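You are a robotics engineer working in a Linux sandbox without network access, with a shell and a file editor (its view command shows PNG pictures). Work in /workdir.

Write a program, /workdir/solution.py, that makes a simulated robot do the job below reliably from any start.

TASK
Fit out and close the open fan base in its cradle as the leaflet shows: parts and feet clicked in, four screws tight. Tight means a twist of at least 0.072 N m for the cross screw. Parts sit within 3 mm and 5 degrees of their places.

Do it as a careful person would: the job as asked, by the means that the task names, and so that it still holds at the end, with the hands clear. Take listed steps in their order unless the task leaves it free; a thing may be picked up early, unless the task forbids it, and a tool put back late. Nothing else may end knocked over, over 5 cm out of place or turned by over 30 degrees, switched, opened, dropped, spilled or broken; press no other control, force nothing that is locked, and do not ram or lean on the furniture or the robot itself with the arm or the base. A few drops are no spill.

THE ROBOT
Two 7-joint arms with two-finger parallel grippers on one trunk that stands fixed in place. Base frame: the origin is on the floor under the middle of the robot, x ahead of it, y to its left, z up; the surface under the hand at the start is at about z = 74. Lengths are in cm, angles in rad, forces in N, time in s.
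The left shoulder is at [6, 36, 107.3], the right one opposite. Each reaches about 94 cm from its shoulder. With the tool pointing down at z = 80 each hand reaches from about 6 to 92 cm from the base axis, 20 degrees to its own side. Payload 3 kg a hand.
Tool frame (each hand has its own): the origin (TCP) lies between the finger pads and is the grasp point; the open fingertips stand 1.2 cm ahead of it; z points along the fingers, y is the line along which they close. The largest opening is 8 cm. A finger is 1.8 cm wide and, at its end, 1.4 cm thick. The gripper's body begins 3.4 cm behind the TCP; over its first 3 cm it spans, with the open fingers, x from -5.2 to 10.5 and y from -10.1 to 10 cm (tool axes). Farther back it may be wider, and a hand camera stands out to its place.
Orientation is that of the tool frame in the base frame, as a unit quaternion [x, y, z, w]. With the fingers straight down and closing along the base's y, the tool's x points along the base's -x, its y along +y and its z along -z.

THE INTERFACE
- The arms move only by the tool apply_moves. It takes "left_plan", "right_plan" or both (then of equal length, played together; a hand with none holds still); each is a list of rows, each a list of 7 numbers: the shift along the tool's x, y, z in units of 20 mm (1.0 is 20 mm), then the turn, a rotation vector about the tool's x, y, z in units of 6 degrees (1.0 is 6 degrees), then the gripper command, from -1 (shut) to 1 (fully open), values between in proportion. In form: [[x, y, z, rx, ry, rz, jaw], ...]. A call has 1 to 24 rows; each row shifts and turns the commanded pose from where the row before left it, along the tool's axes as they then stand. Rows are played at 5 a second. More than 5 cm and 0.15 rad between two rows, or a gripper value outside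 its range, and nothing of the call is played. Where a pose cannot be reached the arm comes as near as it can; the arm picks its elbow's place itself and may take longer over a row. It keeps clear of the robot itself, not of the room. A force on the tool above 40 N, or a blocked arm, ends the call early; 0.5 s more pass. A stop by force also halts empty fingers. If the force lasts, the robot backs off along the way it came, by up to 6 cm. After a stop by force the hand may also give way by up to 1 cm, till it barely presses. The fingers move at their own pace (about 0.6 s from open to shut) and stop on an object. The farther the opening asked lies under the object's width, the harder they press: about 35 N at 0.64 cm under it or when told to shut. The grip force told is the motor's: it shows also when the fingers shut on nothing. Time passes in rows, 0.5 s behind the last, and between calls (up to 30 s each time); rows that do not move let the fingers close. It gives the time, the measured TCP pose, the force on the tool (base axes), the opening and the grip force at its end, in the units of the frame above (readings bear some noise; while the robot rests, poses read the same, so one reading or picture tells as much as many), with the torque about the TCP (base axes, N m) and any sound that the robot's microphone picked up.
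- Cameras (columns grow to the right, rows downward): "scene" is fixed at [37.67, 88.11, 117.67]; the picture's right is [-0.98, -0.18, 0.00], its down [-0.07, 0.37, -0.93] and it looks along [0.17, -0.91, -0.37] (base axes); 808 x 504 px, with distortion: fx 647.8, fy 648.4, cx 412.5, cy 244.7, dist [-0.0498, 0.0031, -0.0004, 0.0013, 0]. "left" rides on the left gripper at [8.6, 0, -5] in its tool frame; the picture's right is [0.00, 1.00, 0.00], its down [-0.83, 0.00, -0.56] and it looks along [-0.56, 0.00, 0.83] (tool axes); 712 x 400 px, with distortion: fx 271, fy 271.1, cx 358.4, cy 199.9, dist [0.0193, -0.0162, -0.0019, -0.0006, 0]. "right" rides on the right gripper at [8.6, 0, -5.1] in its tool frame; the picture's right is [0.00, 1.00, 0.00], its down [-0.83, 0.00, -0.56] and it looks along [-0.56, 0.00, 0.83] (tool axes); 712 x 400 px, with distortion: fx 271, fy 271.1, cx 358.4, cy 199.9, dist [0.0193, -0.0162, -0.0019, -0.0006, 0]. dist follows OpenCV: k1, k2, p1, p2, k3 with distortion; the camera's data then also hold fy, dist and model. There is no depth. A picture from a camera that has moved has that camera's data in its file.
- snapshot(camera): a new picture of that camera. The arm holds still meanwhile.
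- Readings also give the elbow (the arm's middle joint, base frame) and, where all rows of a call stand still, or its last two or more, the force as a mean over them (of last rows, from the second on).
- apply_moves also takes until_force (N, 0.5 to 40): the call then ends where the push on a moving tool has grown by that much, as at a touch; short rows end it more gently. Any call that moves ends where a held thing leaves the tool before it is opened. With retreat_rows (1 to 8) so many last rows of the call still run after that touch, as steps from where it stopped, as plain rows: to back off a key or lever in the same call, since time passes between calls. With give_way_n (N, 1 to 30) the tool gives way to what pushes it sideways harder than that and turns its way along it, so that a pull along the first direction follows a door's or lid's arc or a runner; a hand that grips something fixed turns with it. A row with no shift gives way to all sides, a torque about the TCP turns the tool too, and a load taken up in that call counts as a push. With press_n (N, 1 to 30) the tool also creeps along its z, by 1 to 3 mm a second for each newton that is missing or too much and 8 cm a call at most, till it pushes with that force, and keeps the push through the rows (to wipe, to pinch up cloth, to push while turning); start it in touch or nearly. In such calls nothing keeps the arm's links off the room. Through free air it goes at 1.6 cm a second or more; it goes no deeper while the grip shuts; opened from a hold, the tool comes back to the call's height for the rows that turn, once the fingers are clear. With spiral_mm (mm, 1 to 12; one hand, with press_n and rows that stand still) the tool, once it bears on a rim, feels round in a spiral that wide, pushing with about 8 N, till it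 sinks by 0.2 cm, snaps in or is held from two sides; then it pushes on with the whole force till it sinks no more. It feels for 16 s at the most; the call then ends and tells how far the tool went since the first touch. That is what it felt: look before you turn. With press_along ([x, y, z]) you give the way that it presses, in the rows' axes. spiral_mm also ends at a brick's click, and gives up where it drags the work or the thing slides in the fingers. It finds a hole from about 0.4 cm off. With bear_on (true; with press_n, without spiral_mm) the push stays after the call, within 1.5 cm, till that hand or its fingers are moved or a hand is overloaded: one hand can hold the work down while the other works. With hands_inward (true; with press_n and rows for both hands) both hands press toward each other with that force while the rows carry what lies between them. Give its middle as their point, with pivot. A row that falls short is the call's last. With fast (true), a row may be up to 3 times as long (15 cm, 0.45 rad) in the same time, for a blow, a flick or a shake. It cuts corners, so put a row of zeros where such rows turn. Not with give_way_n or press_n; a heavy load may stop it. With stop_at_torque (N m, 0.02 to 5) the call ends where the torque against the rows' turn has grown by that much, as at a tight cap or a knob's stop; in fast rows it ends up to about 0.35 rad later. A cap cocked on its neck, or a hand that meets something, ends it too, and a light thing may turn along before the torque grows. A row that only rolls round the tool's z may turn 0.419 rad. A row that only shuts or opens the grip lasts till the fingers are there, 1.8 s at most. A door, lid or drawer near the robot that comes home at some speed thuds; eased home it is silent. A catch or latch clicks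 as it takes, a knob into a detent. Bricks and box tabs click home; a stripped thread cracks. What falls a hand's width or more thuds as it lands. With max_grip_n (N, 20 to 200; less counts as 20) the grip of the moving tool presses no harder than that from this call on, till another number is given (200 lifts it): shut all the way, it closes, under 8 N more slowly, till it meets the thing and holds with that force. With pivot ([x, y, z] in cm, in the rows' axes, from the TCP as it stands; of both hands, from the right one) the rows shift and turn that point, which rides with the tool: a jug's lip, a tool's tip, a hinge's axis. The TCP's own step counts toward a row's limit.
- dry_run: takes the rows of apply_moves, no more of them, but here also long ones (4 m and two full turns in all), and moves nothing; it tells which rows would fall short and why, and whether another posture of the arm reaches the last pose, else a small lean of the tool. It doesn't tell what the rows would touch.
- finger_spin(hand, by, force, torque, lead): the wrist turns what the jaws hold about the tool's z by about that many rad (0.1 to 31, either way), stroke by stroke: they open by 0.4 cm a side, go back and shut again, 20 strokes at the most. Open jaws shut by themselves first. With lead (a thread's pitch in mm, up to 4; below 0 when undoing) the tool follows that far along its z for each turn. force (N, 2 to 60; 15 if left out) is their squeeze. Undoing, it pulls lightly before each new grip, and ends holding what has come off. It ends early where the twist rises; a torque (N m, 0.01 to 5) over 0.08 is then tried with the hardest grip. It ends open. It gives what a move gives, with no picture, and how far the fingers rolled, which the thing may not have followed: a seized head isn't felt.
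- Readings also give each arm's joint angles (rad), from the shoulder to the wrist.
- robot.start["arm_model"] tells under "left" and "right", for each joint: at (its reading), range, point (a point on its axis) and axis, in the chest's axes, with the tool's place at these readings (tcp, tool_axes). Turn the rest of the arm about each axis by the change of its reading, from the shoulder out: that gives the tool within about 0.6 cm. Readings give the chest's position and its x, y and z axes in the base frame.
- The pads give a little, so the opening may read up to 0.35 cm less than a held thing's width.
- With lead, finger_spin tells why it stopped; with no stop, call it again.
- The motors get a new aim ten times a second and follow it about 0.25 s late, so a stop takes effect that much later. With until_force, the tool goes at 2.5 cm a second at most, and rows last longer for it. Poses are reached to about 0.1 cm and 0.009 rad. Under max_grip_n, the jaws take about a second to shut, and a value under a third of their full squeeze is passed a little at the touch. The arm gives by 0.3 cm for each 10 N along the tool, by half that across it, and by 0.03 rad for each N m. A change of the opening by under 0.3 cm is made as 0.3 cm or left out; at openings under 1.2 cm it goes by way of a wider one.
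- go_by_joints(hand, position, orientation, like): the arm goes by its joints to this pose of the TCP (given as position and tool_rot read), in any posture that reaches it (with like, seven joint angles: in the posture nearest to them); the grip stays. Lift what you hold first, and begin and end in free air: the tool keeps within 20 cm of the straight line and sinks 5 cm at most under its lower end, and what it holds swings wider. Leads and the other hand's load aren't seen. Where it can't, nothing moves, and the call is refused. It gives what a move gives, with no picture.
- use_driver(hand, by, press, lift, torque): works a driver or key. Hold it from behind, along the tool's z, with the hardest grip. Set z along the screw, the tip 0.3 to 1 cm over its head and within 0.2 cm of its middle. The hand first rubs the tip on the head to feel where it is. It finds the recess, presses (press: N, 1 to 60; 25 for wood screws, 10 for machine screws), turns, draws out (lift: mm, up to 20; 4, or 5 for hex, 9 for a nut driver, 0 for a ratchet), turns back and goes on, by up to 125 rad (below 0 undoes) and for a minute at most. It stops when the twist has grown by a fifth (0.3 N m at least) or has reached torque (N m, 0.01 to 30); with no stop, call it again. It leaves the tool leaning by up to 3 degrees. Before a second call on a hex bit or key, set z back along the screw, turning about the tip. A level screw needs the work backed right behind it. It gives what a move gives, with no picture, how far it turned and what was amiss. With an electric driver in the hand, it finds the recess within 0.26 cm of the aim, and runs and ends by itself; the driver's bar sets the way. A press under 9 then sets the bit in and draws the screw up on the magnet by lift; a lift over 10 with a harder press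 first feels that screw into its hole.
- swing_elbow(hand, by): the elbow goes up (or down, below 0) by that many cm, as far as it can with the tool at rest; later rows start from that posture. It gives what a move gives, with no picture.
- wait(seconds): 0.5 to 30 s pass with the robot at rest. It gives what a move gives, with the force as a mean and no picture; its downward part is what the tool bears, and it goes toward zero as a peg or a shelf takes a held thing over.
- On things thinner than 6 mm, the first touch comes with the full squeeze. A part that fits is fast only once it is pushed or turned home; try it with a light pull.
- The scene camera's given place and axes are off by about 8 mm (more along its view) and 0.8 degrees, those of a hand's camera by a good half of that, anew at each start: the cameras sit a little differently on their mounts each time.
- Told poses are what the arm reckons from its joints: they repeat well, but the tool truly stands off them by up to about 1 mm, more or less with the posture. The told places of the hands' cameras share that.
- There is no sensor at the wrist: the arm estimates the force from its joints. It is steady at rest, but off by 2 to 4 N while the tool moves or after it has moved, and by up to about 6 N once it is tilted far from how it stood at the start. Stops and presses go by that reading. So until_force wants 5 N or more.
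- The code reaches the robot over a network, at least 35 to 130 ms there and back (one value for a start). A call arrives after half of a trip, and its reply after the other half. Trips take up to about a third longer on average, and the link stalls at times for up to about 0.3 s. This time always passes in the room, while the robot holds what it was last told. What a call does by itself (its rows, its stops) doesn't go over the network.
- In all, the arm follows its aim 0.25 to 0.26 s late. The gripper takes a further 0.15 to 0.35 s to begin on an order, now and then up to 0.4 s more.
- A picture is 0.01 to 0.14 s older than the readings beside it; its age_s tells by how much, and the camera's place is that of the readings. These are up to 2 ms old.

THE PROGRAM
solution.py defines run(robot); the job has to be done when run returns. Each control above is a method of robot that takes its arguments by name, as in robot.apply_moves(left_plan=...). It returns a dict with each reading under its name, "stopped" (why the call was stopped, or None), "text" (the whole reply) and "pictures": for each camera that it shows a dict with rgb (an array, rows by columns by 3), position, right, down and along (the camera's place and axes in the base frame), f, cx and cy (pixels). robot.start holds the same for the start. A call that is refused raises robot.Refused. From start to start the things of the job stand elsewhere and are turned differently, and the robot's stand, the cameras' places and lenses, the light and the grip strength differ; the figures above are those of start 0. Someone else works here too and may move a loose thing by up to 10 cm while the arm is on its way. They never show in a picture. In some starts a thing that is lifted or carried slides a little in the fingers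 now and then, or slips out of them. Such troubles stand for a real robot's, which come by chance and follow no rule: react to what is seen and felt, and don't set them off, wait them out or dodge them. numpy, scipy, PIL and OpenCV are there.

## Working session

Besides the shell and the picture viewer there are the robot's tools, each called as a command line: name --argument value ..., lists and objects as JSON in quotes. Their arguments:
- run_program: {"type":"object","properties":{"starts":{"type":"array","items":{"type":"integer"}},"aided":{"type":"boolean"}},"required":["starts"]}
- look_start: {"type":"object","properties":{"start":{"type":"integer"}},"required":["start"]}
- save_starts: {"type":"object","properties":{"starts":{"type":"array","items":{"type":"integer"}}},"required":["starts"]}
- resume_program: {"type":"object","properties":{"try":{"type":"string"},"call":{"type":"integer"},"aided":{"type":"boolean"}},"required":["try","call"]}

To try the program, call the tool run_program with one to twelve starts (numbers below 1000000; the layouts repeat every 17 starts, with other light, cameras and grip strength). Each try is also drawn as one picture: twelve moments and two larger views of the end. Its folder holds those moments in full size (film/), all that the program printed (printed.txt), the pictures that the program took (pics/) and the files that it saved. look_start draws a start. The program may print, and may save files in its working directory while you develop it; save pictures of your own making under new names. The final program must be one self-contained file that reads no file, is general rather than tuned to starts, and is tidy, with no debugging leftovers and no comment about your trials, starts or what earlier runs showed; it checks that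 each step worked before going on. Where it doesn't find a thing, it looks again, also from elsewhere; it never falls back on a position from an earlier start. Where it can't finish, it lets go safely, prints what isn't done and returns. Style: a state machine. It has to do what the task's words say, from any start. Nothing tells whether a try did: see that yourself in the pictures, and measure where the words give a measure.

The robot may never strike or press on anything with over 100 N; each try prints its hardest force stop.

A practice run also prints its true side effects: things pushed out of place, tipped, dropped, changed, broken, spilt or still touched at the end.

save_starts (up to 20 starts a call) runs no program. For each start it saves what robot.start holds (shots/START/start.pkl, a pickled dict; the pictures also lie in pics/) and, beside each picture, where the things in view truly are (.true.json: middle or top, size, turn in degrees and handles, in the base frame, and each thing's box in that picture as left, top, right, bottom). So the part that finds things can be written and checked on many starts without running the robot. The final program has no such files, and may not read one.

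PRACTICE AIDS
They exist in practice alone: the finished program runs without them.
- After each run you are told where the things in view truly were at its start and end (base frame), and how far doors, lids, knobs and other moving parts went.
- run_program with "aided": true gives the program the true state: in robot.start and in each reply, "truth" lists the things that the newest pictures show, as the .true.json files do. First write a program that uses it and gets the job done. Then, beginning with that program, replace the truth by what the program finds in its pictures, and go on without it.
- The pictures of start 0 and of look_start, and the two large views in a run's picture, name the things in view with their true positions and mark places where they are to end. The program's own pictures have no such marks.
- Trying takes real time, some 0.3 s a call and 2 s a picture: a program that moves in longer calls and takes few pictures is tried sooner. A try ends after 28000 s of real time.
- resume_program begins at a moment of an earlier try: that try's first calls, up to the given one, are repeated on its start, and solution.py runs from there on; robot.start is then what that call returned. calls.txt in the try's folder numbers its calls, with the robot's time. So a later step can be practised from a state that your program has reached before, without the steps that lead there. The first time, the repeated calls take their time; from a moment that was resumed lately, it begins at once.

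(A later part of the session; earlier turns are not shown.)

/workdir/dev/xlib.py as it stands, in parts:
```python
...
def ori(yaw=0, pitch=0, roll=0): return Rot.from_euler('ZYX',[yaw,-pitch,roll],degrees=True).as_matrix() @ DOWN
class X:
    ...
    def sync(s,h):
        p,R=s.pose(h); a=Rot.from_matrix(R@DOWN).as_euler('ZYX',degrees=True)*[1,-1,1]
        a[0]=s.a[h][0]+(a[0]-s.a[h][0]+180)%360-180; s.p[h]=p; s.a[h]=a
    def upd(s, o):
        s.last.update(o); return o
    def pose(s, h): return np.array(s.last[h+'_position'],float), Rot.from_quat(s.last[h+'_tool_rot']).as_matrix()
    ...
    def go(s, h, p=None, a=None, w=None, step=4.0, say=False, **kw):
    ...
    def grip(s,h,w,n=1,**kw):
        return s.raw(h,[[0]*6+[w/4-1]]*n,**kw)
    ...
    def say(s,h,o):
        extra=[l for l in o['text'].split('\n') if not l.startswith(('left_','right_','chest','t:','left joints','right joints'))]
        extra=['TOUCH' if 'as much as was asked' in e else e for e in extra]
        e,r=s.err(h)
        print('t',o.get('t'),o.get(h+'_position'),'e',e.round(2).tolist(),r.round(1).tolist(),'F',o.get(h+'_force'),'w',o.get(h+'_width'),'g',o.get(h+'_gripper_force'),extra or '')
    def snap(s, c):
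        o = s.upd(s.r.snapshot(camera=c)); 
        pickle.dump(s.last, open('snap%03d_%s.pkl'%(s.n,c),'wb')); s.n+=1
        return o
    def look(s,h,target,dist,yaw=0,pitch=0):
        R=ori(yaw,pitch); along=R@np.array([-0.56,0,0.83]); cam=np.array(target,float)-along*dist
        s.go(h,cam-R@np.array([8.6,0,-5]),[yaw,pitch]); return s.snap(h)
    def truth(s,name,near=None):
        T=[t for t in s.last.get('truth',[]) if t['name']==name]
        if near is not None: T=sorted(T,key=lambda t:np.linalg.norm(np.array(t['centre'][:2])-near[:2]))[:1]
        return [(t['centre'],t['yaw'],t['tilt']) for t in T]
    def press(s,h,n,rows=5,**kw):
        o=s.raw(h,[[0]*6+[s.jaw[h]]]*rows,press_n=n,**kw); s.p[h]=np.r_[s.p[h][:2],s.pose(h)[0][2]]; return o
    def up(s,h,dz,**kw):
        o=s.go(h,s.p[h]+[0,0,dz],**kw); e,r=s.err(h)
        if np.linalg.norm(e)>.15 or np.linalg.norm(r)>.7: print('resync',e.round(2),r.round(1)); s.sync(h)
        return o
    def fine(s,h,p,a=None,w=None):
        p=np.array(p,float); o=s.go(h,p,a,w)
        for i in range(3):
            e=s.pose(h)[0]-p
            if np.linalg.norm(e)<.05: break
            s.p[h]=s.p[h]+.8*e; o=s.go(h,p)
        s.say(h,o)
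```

```bash
cd /workdir
tail -1 runs/012_start0/calls.txt; cat > dev/e4.py <<'E'
def run(robot):
    x=X(robot); L='left'; R='right'
    x.up(L,6); x.go(L,[45,35,105],[-15,0,0]); x.snap(L)
    P=np.array([58.92,11.03,0]); Q=Rot.from_euler('z',-1,degrees=True).as_matrix()
    Hs=[]
    for s,h in (([44.9,-8.1,76.45],[2.5,10.12,0]),([45.8,-16.2,76.45],[-2,-9.4,0]),([65.5,-8.33,77.65],[2,-9.4,0])):
        x.go(R,[s[0],s[1],86],0,2.5); x.fine(R,s); x.grip(R,0,say=False); x.up(R,9); x.snap(R); t=x.truth('cross screw',x.p[R]); off=np.array(t[0][0])-x.pose(R)[0]; print(t,off.round(2))
        H=P+Q@h; Hs.append(H); H=H-[off[0] if abs(off[0])>.15 else 0,0,0]
        x.go(R,H+[0,0,85]); x.fine(R,H+[0,0,82.5])
        x.go(R,H+[0,0,80.8],step=.2,until_force=6,say=True)
        x.snap(R); print(x.truth('cross screw',x.p[R]))
        x.grip(R,2.5,say=False); x.up(R,5); x.snap(R); print(x.truth('cross screw',x.p[R]))
    x.look(R,[59,5,80],14,0,0)
    x.look(R,[59,5,80],14,70,10)
    print('foot')
    x.go(R,[64.5,-11.9,86],0,3.5); x.fine(R,[64.5,-11.88,77.6]); x.grip(R,0); x.up(R,8); x.snap(R); t=x.truth('rubber foot',x.p[R]); off=np.array(t[0][0])-x.pose(R)[0]; print(t,off.round(2))
    H=P+Q@[3.6,-5.5,0]-[off[0] if abs(off[0])>.15 else 0,0,0]
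    x.go(R,H+[0,0,85]); x.fine(R,H+[0,0,82.3]); x.go(R,H+[0,0,80.8],step=.2,until_force=6,say=True)
    x.snap(R); print(x.truth('rubber foot',x.p[R]))
    x.press(R,12); x.press(R,25); x.grip(R,3.5); x.up(R,6); x.snap(R); print(x.truth('rubber foot',x.p[R]))
    x.go(R,[40,-35,100],0)
E
cat dev/xlib.py dev/e4.py > solution.py
```

```text
195 476.3 s snapshot
```

resume_program --try "012_start0" --call 195 --aided true

```text
start 0: the program ran to its end; ended at 557 s after 74 calls; force stops 0; side effects: fb driver is still touched; picture: runs/013_start0/film.png
truly, at the start (base frame, cm): hanger plate middle [77.2, 11.0, 74.6], turned -88.0 degrees; run capacitor middle [66.2, 35.2, 74.9], turned 99.0 degrees; speed switch middle [40.8, 10.6, 75.0], turned -137.0 degrees; terminal block middle [46.1, 19.6, 74.9], turned 15.0 degrees; cross screw middle [45.8, -16.2, 74.8], turned -137.0 degrees; cross screw middle [78.0, 11.7, 76.1], turned -107.0 degrees; cross screw middle [44.9, -8.1, 74.8], turned 162.0 degrees; cross screw middle [45.2, 8.5, 74.8], turned -24.0 degrees; rubber foot middle [76.3, 8.2, 75.1], turned 172.0 degrees; rubber foot middle [77.6, -5.3, 75.0], turned 141.0 degrees; rubber foot middle [73.2, -1.6, 75.0], turned 88.0 degrees; red screwdriver middle [57.7, -23.3, 75.5], turned -18.0 degrees; open fan base middle [59.0, 11.0, 77.5], turned -90.0 degrees; sleeve bush middle [58.5, -31.5, 74.7], turned -90.0 degrees; felt ring middle [52.5, -31.5, 74.7], turned -90.0 degrees; shaft spacer middle [64.5, -31.5, 74.6], turned -90.0 degrees
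truly, at the end (base frame, cm): hanger plate middle [59.1, 11.0, 80.3], turned -90.0 degrees; cross screw middle [57.1, 1.6, 79.9], turned -136.0 degrees; cross screw middle [61.1, 1.5, 79.9], turned -106.0 degrees; cross screw middle [61.6, 21.0, 79.9], turned 162.0 degrees; cross screw middle [56.6, 21.1, 79.4], turned -79.0 degrees; rubber foot middle [62.7, 5.5, 80.3], turned 171.0 degrees; rubber foot middle [77.6, -5.3, 75.0], turned 141.0 degrees; rubber foot middle [73.2, -1.6, 75.0], turned 88.0 degrees; red screwdriver middle [44.5, 35.0, 96.6], turned 173.0 degrees; felt ring middle [52.5, -31.5, 74.7], turned -90.0 degrees; solder tube middle [61.0, 52.4, 87.2], turned -90.0 degrees; studded end shield middle [55.0, -42.0, 78.1], turned -84.0 degrees; sleeve bush middle [58.5, -31.5, 74.7], turned -90.0 degrees; fuse tube middle [61.0, 59.2, 86.2], turned -90.0 degrees; shaft spacer middle [64.5, -31.5, 74.6], turned -90.0 degrees; wound stator middle [67.5, -42.0, 75.9], turned -95.0 degrees
t 486.5 [44.94, -8.1, 76.45] e [0.04, 0.0, 0.0] [-0.3, -0.1, 0.1] F [-1.2, 0.7, 0.0] w 2.5 g 0.1 
[([44.9, -8.1, 83.8], 162.0, 1)] [ 0.04  0.04 -1.66]
t 494.7 [61.67, 21.12, 82.54] e [0.07, 0.02, 0.04] [-0.3, 0.0, 0.0] F [-0.9, 0.3, 0.3] w 0.76 g 34.7 
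t 496.7 [61.61, 21.08, 81.51] e [0.01, -0.02, 0.0] [-0.3, -0.1, 0.1] F [-0.1, 1.3, 0.2] w 0.73 g 34.7 ['TOUCH']
[([61.6, 21.1, 79.9], 161.0, 0)]
[([61.6, 21.1, 79.9], 161.0, 0)]
t 504.7 [45.78, -16.21, 76.47] e [-0.02, -0.01, 0.02] [0.0, -0.2, 0.2] F [-1.3, 0.0, 0.5] w 2.52 g 0.1 
[([45.8, -16.2, 83.9], -137.0, 0)] [-0.02  0.07 -1.62]
t 511.2 [56.72, 1.68, 82.52] e [-0.04, 0.01, 0.02] [0.0, -0.2, 0.2] F [-1.3, 0.5, -0.8] w 0.76 g 35.0 
t 513.1 [56.73, 1.71, 81.54] e [-0.03, 0.04, 0.0] [0.0, -0.2, 0.2] F [-1.6, 0.6, 0.7] w 0.76 g 34.8 ['TOUCH']
[([56.7, 1.7, 79.9], -137.0, 0)]
[([56.7, 1.7, 79.9], -137.0, 0)]
t 520.3 [65.47, -8.35, 77.58] e [-0.03, -0.02, -0.07] [0.0, -0.2, 0.2] F [-1.5, -0.5, 0.1] w 2.46 g 0.1 
[([65.4, -8.3, 85.0], -108.0, 0)] [-0.09  0.01 -1.56]
t 526.8 [60.75, 1.55, 82.5] e [-0.01, -0.05, 0.0] [0.0, -0.2, 0.2] F [-0.6, -0.8, -1.4] w 0.78 g 35.2 
t 528.9 [60.8, 1.57, 81.45] e [0.04, -0.03, 0.0] [0.0, -0.2, 0.2] F [-1.4, 0.2, 0.7] w 0.78 g 35.2 ['TOUCH']
[([60.7, 1.6, 79.9], -108.0, 0)]
[([60.7, 1.6, 79.9], -108.0, 0)]
foot
t 539.3 [64.48, -11.88, 77.57] e [-0.02, 0.0, -0.03] [-0.2, -0.1, 0.3] F [-0.6, -0.2, 0.6] w 3.49 g 0.1 
t 540.4 [64.48, -11.88, 77.58] e [-0.02, 0.0, -0.02] [-0.2, -0.2, 0.3] F [-0.3, -0.2, 1.2] w 1.6 g 35.1 
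[([64.5, -12.0, 84.4], 171.0, 1)] [ 0.   -0.03 -1.22]
t 545.2 [62.45, 5.5, 82.3] e [0.03, 0.03, 0.0] [-0.2, -0.1, 0.3] F [-1.2, 1.3, -0.8] w 1.68 g 34.5 
t 547.0 [62.43, 5.45, 81.64] e [0.01, -0.02, 0.0] [-0.2, -0.1, 0.3] F [-1.9, -0.4, 0.8] w 1.68 g 34.3 ['TOUCH']
[([62.4, 5.5, 80.4], 171.0, 1)]
t 548.8 [62.51, 5.52, 81.58] e [0.09, 0.05, -0.06] [-0.1, -0.3, 0.3] F [-4.0, -1.2, 11.9] w 1.68 g 34.3 
t 550.4 [62.78, 5.52, 81.44] e [0.36, 0.05, -0.14] [0.1, -0.7, 0.3] F [-4.0, -4.5, 24.3] w 1.68 g 35.3 ['heard: snap']
t 552.6 [62.73, 5.5, 81.46] e [0.31, 0.03, 0.02] [0.0, -0.7, 0.3] F [-1.7, -0.1, -0.6] w 3.49 g 0.1 
resync [ 0.01 -0.1  -1.57] [-0.1 -0.2  0.3]
[([62.7, 5.5, 80.3], 171.0, 0)]
```

```bash
cd /workdir
cat > dev/e4.py <<'E'
def run(robot):
    x=X(robot); L='left'; R='right'
    a=[-15,0,0]
    x.go(L,[59,15,102],a); x.snap(L); t=x.truth('red screwdriver')[0]; print(t,x.pose(L)[0])
    for S in ([61.6,21.0],[57.1,1.6],[61.1,1.5]):
        x.snap(L); t=x.truth('red screwdriver')[0]; p,Rt=x.pose(L)
        S=np.array(x.truth('cross screw',np.array(S))[0][0])+[-.05,0,.8]
        tip=Rt.T@(np.array(t[0])-p); tip=np.array([tip[0]*.7,tip[1]*2,18.5]); print(t,tip)
        x.go(L,S+[0,0,3]-ori(*a)@tip,a)
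        x.fine(L,S+[0,0,.6]-ori(*a)@tip,a); x.snap(L)
        for k in range(5):
            o=x.upd(robot.use_driver(hand=L,by=100,press=10,lift=4,torque=.12)); x.say(L,o); print(o['left_moment'])
            x.snap(L); print(x.truth('cross screw',S),x.truth('red screwdriver'))
            if 'grown' in o['text'] or 'recess' in o['text']: break
        x.sync(L); x.up(L,3); x.go(L,None,a)
    x.go(L,[45,35,105],a)
    x.go(R,[42,-28,82],0,0)
    for pt in (0,-10,-20,-30,-40,-50,10,20):
        x.go(R,[42,-28,77],[90,pt]); print(pt,end=' ')
        x.go(R,[42,-28,74.8],step=.1,until_force=5); x.up(R,2)
E
cat dev/xlib.py dev/e4.py > solution.py
```

```text
(no output)
```

resume_program --try "013_start0" --call 269 --aided true

```text
start 0: the program ran to its end; ended at 829 s after 58 calls; force stops 0; side effects: fb driver is still touched; picture: runs/014_start0/film.png
truly, at the start (base frame, cm): hanger plate middle [77.2, 11.0, 74.6], turned -88.0 degrees; run capacitor middle [66.2, 35.2, 74.9], turned 99.0 degrees; speed switch middle [40.8, 10.6, 75.0], turned -137.0 degrees; terminal block middle [46.1, 19.6, 74.9], turned 15.0 degrees; cross screw middle [45.8, -16.2, 74.8], turned -137.0 degrees; cross screw middle [78.0, 11.7, 76.1], turned -107.0 degrees; cross screw middle [44.9, -8.1, 74.8], turned 162.0 degrees; cross screw middle [45.2, 8.5, 74.8], turned -24.0 degrees; rubber foot middle [76.3, 8.2, 75.1], turned 172.0 degrees; rubber foot middle [77.6, -5.3, 75.0], turned 141.0 degrees; rubber foot middle [73.2, -1.6, 75.0], turned 88.0 degrees; red screwdriver middle [57.7, -23.3, 75.5], turned -18.0 degrees; open fan base middle [59.0, 11.0, 77.5], turned -90.0 degrees; sleeve bush middle [58.5, -31.5, 74.7], turned -90.0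 degrees; felt ring middle [52.5, -31.5, 74.7], turned -90.0 degrees; shaft spacer middle [64.5, -31.5, 74.6], turned -90.0 degrees
truly, at the end (base frame, cm): hanger plate middle [59.0, 10.9, 80.3], turned -91.0 degrees; cross screw middle [56.9, 1.5, 79.9], turned -137.0 degrees; cross screw middle [60.9, 1.4, 79.9], turned -108.0 degrees; cross screw middle [61.8, 20.9, 79.8], turned 3.0 degrees; cross screw middle [56.8, 21.0, 79.4], turned -80.0 degrees; rubber foot middle [62.5, 5.4, 80.3], turned 169.0 degrees; rubber foot middle [77.6, -5.3, 75.0], turned 141.0 degrees; rubber foot middle [73.2, -1.6, 75.0], turned 88.0 degrees; red screwdriver middle [43.6, 35.4, 96.7], turned 162.0 degrees; felt ring middle [52.5, -31.5, 74.7], turned -90.0 degrees; sleeve bush middle [58.5, -31.5, 74.7], turned -90.0 degrees; studded end shield middle [55.0, -42.0, 78.1], turned -84.0 degrees; shaft spacer middle [64.5, -31.5, 74.6], turned -90.0 degrees; wound stator middle [67.5, -42.0, 75.9], turned -95.0 degrees; black bush cover middle [71.0, -31.5, 75.0], turned 90.0 degrees; solder tube middle [61.0, 52.4, 87.2], turned -90.0 degrees
([58.4, 15.0, 93.6], 178.0, 88) [ 58.99  14.91 102.06]
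([58.4, 15.0, 93.6], 178.0, 88) [ 0.41657213 -0.10395307 18.5       ]
t 559.7 [62.11, 21.1, 99.78] e [0.03, 0.01, -0.02] [-0.0, -0.3, 0.1] F [-0.3, 0.0, 0.4] w 3.11 g 30.4 
t 627.8 [62.27, 21.34, 98.36] e [0.19, 0.25, -1.44] [0.7, -0.3, 61.2] F [-0.9, 0.3, 0.9] w 3.11 g 29.9 ['turned: 8.796', 'stopped: the bit has found no recess']
[0.22, -0.01, 0.14]
[([61.8, 20.9, 79.8], 2.0, 0)] [([61.4, 20.5, 90.0], -141.0, 83)]
([61.1, 21.7, 93.1], 162.0, 83) [8.91729754e-01 4.44560392e-04 1.85000000e+01]
t 634.8 [57.39, 1.34, 99.8] e [-0.02, -0.03, 0.0] [0.0, 0.1, 0.1] F [-1.2, 0.5, -1.3] w 3.11 g 30.0 
t 697.5 [55.8, 1.68, 98.42] e [-1.61, 0.31, -1.38] [-4.3, -2.8, -71.1] F [-1.1, 1.0, 1.4] w 3.11 g 30.0 ['turned: 0.0', 'stopped: the bit has found no recess']
[-0.12, -0.02, -0.08]
[([56.8, 1.5, 79.9], -137.0, 0)] [([55.7, 2.2, 90.0], 101.0, 88)]
([54.6, 2.0, 93.2], 163.0, 83) [ 0.89207384 -0.03478572 18.5       ]
t 704.8 [61.67, 1.23, 99.8] e [0.05, 0.03, 0.0] [0.0, 0.2, 0.1] F [-0.8, -0.1, -1.2] w 3.11 g 30.0 
t 767.7 [59.94, 1.94, 98.44] e [-1.68, 0.74, -1.36] [-5.6, -3.3, -90.6] F [-1.1, 0.1, 1.0] w 3.11 g 30.9 ['turned: 0.0', 'stopped: the bit has found no recess']
[-0.01, -0.27, 0.08]
[([60.9, 1.4, 79.9], -108.0, 0)] [([60.1, 2.5, 90.0], 66.0, 88)]
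0 t 783.7 [41.82, -27.99, 75.19] e [-0.18, 0.01, 0.0] [-0.1, 0.1, 0.0] F [-1.8, 0.6, 1.4] w 0.0 g 27.1 ['TOUCH']
-10 t 790.2 [41.87, -27.94, 75.36] e [-0.13, 0.06, 0.0] [0.3, -0.0, -0.1] F [0.1, 1.4, 0.4] w 0.0 g 27.0 ['TOUCH']
-20 t 796.1 [41.93, -27.98, 75.44] e [-0.07, 0.02, 0.0] [0.2, 0.5, -0.3] F [0.2, -0.8, -0.8] w 0.0 g 26.9 ['TOUCH']
-30 t 802.1 [41.88, -27.88, 75.5] e [-0.12, 0.12, 0.0] [0.2, 0.3, -0.1] F [-0.5, 1.3, -0.1] w 0.0 g 27.2 ['TOUCH']
resync [-0.13  0.08 -0.07] [ 0.2  0.3 -0.1]
-40 t 808.2 [42.05, -28.0, 75.5] e [0.05, 0.0, 0.0] [0.1, -0.2, 0.2] F [0.4, -0.1, -0.6] w 0.0 g 27.3 ['TOUCH']
-50 t 814.5 [42.04, -27.94, 75.48] e [0.04, 0.06, 0.0] [-0.1, -0.0, -0.3] F [0.1, 1.6, -0.3] w 0.0 g 27.2 ['TOUCH']
10 t 822.4 [42.05, -28.09, 75.37] e [0.05, -0.09, 0.0] [0.1, 0.0, -0.1] F [-1.2, -0.7, 1.1] w 0.0 g 27.4 ['TOUCH']
20 t 828.5 [42.07, -28.04, 75.44] e [0.07, -0.04, 0.0] [-0.1, 0.0, -0.1] F [-1.0, -0.3, -0.3] w 0.0 g 27.0 ['TOUCH']
```

```bash
cd /workdir; head -22 runs/014_start0/printed.txt | cut -c1-330
```

```text
([58.4, 15.0, 93.6], 178.0, 88) [ 58.99  14.91 102.06]
([58.4, 15.0, 93.6], 178.0, 88) [ 0.41657213 -0.10395307 18.5       ]
t 559.7 [62.11, 21.1, 99.78] e [0.03, 0.01, -0.02] [-0.0, -0.3, 0.1] F [-0.3, 0.0, 0.4] w 3.11 g 30.4 
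t 627.8 [62.27, 21.34, 98.36] e [0.19, 0.25, -1.44] [0.7, -0.3, 61.2] F [-0.9, 0.3, 0.9] w 3.11 g 29.9 ['turned: 8.796', 'stopped: the bit has found no recess']
[0.22, -0.01, 0.14]
[([61.8, 20.9, 79.8], 2.0, 0)] [([61.4, 20.5, 90.0], -141.0, 83)]
([61.1, 21.7, 93.1], 162.0, 83) [8.91729754e-01 4.44560392e-04 1.85000000e+01]
t 634.8 [57.39, 1.34, 99.8] e [-0.02, -0.03, 0.0] [0.0, 0.1, 0.1] F [-1.2, 0.5, -1.3] w 3.11 g 30.0 
t 697.5 [55.8, 1.68, 98.42] e [-1.61, 0.31, -1.38] [-4.3, -2.8, -71.1] F [-1.1, 1.0, 1.4] w 3.11 g 30.0 ['turned: 0.0', 'stopped: the bit has found no recess']
[-0.12, -0.02, -0.08]
[([56.8, 1.5, 79.9], -137.0, 0)] [([55.7, 2.2, 90.0], 101.0, 88)]
([54.6, 2.0, 93.2], 163.0, 83) [ 0.89207384 -0.03478572 18.5       ]
t 704.8 [61.67, 1.23, 99.8] e [0.05, 0.03, 0.0] [0.0, 0.2, 0.1] F [-0.8, -0.1, -1.2] w 3.11 g 30.0 
t 767.7 [59.94, 1.94, 98.44] e [-1.68, 0.74, -1.36] [-5.6, -3.3, -90.6] F [-1.1, 0.1, 1.0] w 3.11 g 30.9 ['turned: 0.0', 'stopped: the bit has found no recess']
[-0.01, -0.27, 0.08]
[([60.9, 1.4, 79.9], -108.0, 0)] [([60.1, 2.5, 90.0], 66.0, 88)]
0 t 783.7 [41.82, -27.99, 75.19] e [-0.18, 0.01, 0.0] [-0.1, 0.1, 0.0] F [-1.8, 0.6, 1.4] w 0.0 g 27.1 ['TOUCH']
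-10 t 790.2 [41.87, -27.94, 75.36] e [-0.13, 0.06, 0.0] [0.3, -0.0, -0.1] F [0.1, 1.4, 0.4] w 0.0 g 27.0 ['TOUCH']
-20 t 796.1 [41.93, -27.98, 75.44] e [-0.07, 0.02, 0.0] [0.2, 0.5, -0.3] F [0.2, -0.8, -0.8] w 0.0 g 26.9 ['TOUCH']
-30 t 802.1 [41.88, -27.88, 75.5] e [-0.12, 0.12, 0.0] [0.2, 0.3, -0.1] F [-0.5, 1.3, -0.1] w 0.0 g 27.2 ['TOUCH']
resync [-0.13  0.08 -0.07] [ 0.2  0.3 -0.1]
-40 t 808.2 [42.05, -28.0, 75.5] e [0.05, 0.0, 0.0] [0.1, -0.2, 0.2] F [0.4, -0.1, -0.6] w 0.0 g 27.3 ['TOUCH']
```

```bash
cd /workdir && ls -la . dev runs && cat dev/xlib.py
```

```text
.:
total 44
drwxr-xr-x  7 agent agent 4096 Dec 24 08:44 .
drwxr-xr-x 22 root  root  4096 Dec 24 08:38 ..
drwxr-xr-x  2 agent agent 4096 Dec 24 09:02 dev
drwxr-xr-x  2 agent agent 4096 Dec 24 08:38 pics
drwxr-xr-x 15 agent agent 4096 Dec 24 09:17 runs
drwxr-xr-x 19 agent agent 4096 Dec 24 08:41 shots
-rw-r--r--  1 agent agent 5312 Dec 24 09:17 solution.py
drwxr-xr-x  3 agent agent 4096 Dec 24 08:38 start0

dev:
total 60
drwxr-xr-x 2 agent agent 4096 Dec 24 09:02 .
drwxr-xr-x 7 agent agent 4096 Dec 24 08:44 ..
-rw-r--r-- 1 agent agent  689 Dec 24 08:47 ba1.pkl
-rw-r--r-- 1 agent agent 2329 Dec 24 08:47 ba1.py
-rw-r--r-- 1 agent agent  196 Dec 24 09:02 cr0.pkl
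-rw-r--r-- 1 agent agent  864 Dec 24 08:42 e1.py
-rw-r--r-- 1 agent agent 1043 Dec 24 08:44 e2.py
-rw-r--r-- 1 agent agent 1763 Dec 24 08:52 e3.py
-rw-r--r-- 1 agent agent 1092 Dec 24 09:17 e4.py
-rw-r--r-- 1 agent agent 2475 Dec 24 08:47 geo.py
-rw-r--r-- 1 agent agent  741 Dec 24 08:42 mont.py
-rw-r--r-- 1 agent agent  912 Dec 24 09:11 t1.py
-rw-r--r-- 1 agent agent  407 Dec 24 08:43 v.py
-rw-r--r-- 1 agent agent 4220 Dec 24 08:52 xlib.py

runs:
total 60
drwxr-xr-x 15 agent agent 4096 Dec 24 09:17 .
drwxr-xr-x  7 agent agent 4096 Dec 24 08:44 ..
drwxr-xr-x  4 agent agent 4096 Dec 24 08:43 002_start0
drwxr-xr-x  4 agent agent 4096 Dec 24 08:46 003_start0
drwxr-xr-x  4 agent agent 4096 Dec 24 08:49 004_start0
drwxr-xr-x  4 agent agent 4096 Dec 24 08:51 005_start0
drwxr-xr-x  4 agent agent 4096 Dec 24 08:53 006_start0
drwxr-xr-x  4 agent agent 4096 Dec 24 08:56 007_start0
drwxr-xr-x  4 agent agent 4096 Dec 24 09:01 008_start0
drwxr-xr-x  4 agent agent 4096 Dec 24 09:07 009_start0
drwxr-xr-x  4 agent agent 4096 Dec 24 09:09 010_start0
drwxr-xr-x  4 agent agent 4096 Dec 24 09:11 011_start0
drwxr-xr-x  4 agent agent 4096 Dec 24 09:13 012_start0
drwxr-xr-x  4 agent agent 4096 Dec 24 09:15 013_start0
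drwxr-xr-x  4 agent agent 4096 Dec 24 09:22 014_start0
import numpy as np, pickle
from scipy.spatial.transform import Rotation as Rot
DOWN = np.diag([-1.0, 1.0, -1.0])
def ori(yaw=0, pitch=0, roll=0): return Rot.from_euler('ZYX',[yaw,-pitch,roll],degrees=True).as_matrix() @ DOWN
class X:
    def __init__(s, robot):
        s.r = robot; s.last = dict(robot.start); s.n=0
        if 'left_width' not in s.last: s.upd(robot.wait(seconds=.5))
        s.jaw = {h: min(1,s.last[h+'_width']/4-1) for h in ('left','right')}; s.p={}; s.a={}
        for h in s.jaw:
            if s.last[h+'_gripper_force']>5: s.jaw[h]=-1
            s.a[h]=np.array([-85. if h=='left' else 85,0,0]); s.sync(h)
    def sync(s,h):
        p,R=s.pose(h); a=Rot.from_matrix(R@DOWN).as_euler('ZYX',degrees=True)*[1,-1,1]
        a[0]=s.a[h][0]+(a[0]-s.a[h][0]+180)%360-180; s.p[h]=p; s.a[h]=a
    def upd(s, o):
        s.last.update(o); return o
    def pose(s, h): return np.array(s.last[h+'_position'],float), Rot.from_quat(s.last[h+'_tool_rot']).as_matrix()
    def rows(s, p0, a0, p1, a1, jaw, step=4.0):
        n = max(1, int(np.ceil(max(np.linalg.norm(p1-p0)/step, np.abs(a1-a0).sum()/8))))
        out = []
        for i in range(n):
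            R=ori(*(a0+(a1-a0)*i/n)); R2=ori(*(a0+(a1-a0)*(i+1)/n))
            out.append([*(R.T@(p1-p0)/n/2), *(np.degrees(Rot.from_matrix(R.T@R2).as_rotvec())/6), jaw])
        return [[float(v) for v in r] for r in out]
    def go(s, h, p=None, a=None, w=None, step=4.0, say=False, **kw):
        if w is not None: s.jaw[h] = w/4-1
        p=s.p[h] if p is None else np.array(p,float); a=s.a[h] if a is None else np.r_[a,0,0][:3].astype(float)
        rows = s.rows(s.p[h],s.a[h],p,a,s.jaw[h],step); p0=s.p[h]
        for i in range(0, len(rows), 24):
            o = s.upd(s.r.apply_moves(**{h+'_plan': rows[i:i+24]}, **kw))
            bad=o['stopped'] or 'out of reach' in o['text']
            if bad: break
        s.p[h]=p; s.a[h]=a
        if bad and 'until_force' in kw:
            d=(p-p0)/np.linalg.norm(p-p0); s.p[h]=p0+d*((s.pose(h)[0]-p0)@d)
        elif bad: s.sync(h)
        if say or bad: s.say(h,o)
        if bad and 'until_force' not in kw: raise RuntimeError('short')
        return o
    def raw(s,h,rows,say=True,**kw):
        o = s.upd(s.r.apply_moves(**{h+'_plan': [[float(v) for v in r] for r in rows]}, **kw)); s.jaw[h]=rows[-1][6]
        if say: s.say(h,o)
        return o
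    def grip(s,h,w,n=1,**kw):
        return s.raw(h,[[0]*6+[w/4-1]]*n,**kw)
    def err(s,h):
        p,R=s.pose(h); return p-s.p[h], np.degrees(Rot.from_matrix(R@ori(*s.a[h]).T).as_rotvec())
    def say(s,h,o):
        extra=[l for l in o['text'].split('\n') if not l.startswith(('left_','right_','chest','t:','left joints','right joints'))]
        extra=['TOUCH' if 'as much as was asked' in e else e for e in extra]
        e,r=s.err(h)
        print('t',o.get('t'),o.get(h+'_position'),'e',e.round(2).tolist(),r.round(1).tolist(),'F',o.get(h+'_force'),'w',o.get(h+'_width'),'g',o.get(h+'_gripper_force'),extra or '')
    def snap(s, c):
        o = s.upd(s.r.snapshot(camera=c)); 
        pickle.dump(s.last, open('snap%03d_%s.pkl'%(s.n,c),'wb')); s.n+=1
        return o
    def look(s,h,target,dist,yaw=0,pitch=0):
        R=ori(yaw,pitch); along=R@np.array([-0.56,0,0.83]); cam=np.array(target,float)-along*dist
        s.go(h,cam-R@np.array([8.6,0,-5]),[yaw,pitch]); return s.snap(h)
    def truth(s,name,near=None):
        T=[t for t in s.last.get('truth',[]) if t['name']==name]
        if near is not None: T=sorted(T,key=lambda t:np.linalg.norm(np.array(t['centre'][:2])-near[:2]))[:1]
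        return [(t['centre'],t['yaw'],t['tilt']) for t in T]
    def press(s,h,n,rows=5,**kw):
        o=s.raw(h,[[0]*6+[s.jaw[h]]]*rows,press_n=n,**kw); s.p[h]=np.r_[s.p[h][:2],s.pose(h)[0][2]]; return o
    def up(s,h,dz,**kw):
        o=s.go(h,s.p[h]+[0,0,dz],**kw); e,r=s.err(h)
        if np.linalg.norm(e)>.15 or np.linalg.norm(r)>.7: print('resync',e.round(2),r.round(1)); s.sync(h)
        return o
    def fine(s,h,p,a=None,w=None):
        p=np.array(p,float); o=s.go(h,p,a,w)
        for i in range(3):
            e=s.pose(h)[0]-p
            if np.linalg.norm(e)<.05: break
            s.p[h]=s.p[h]+.8*e; o=s.go(h,p)
        s.say(h,o)
```

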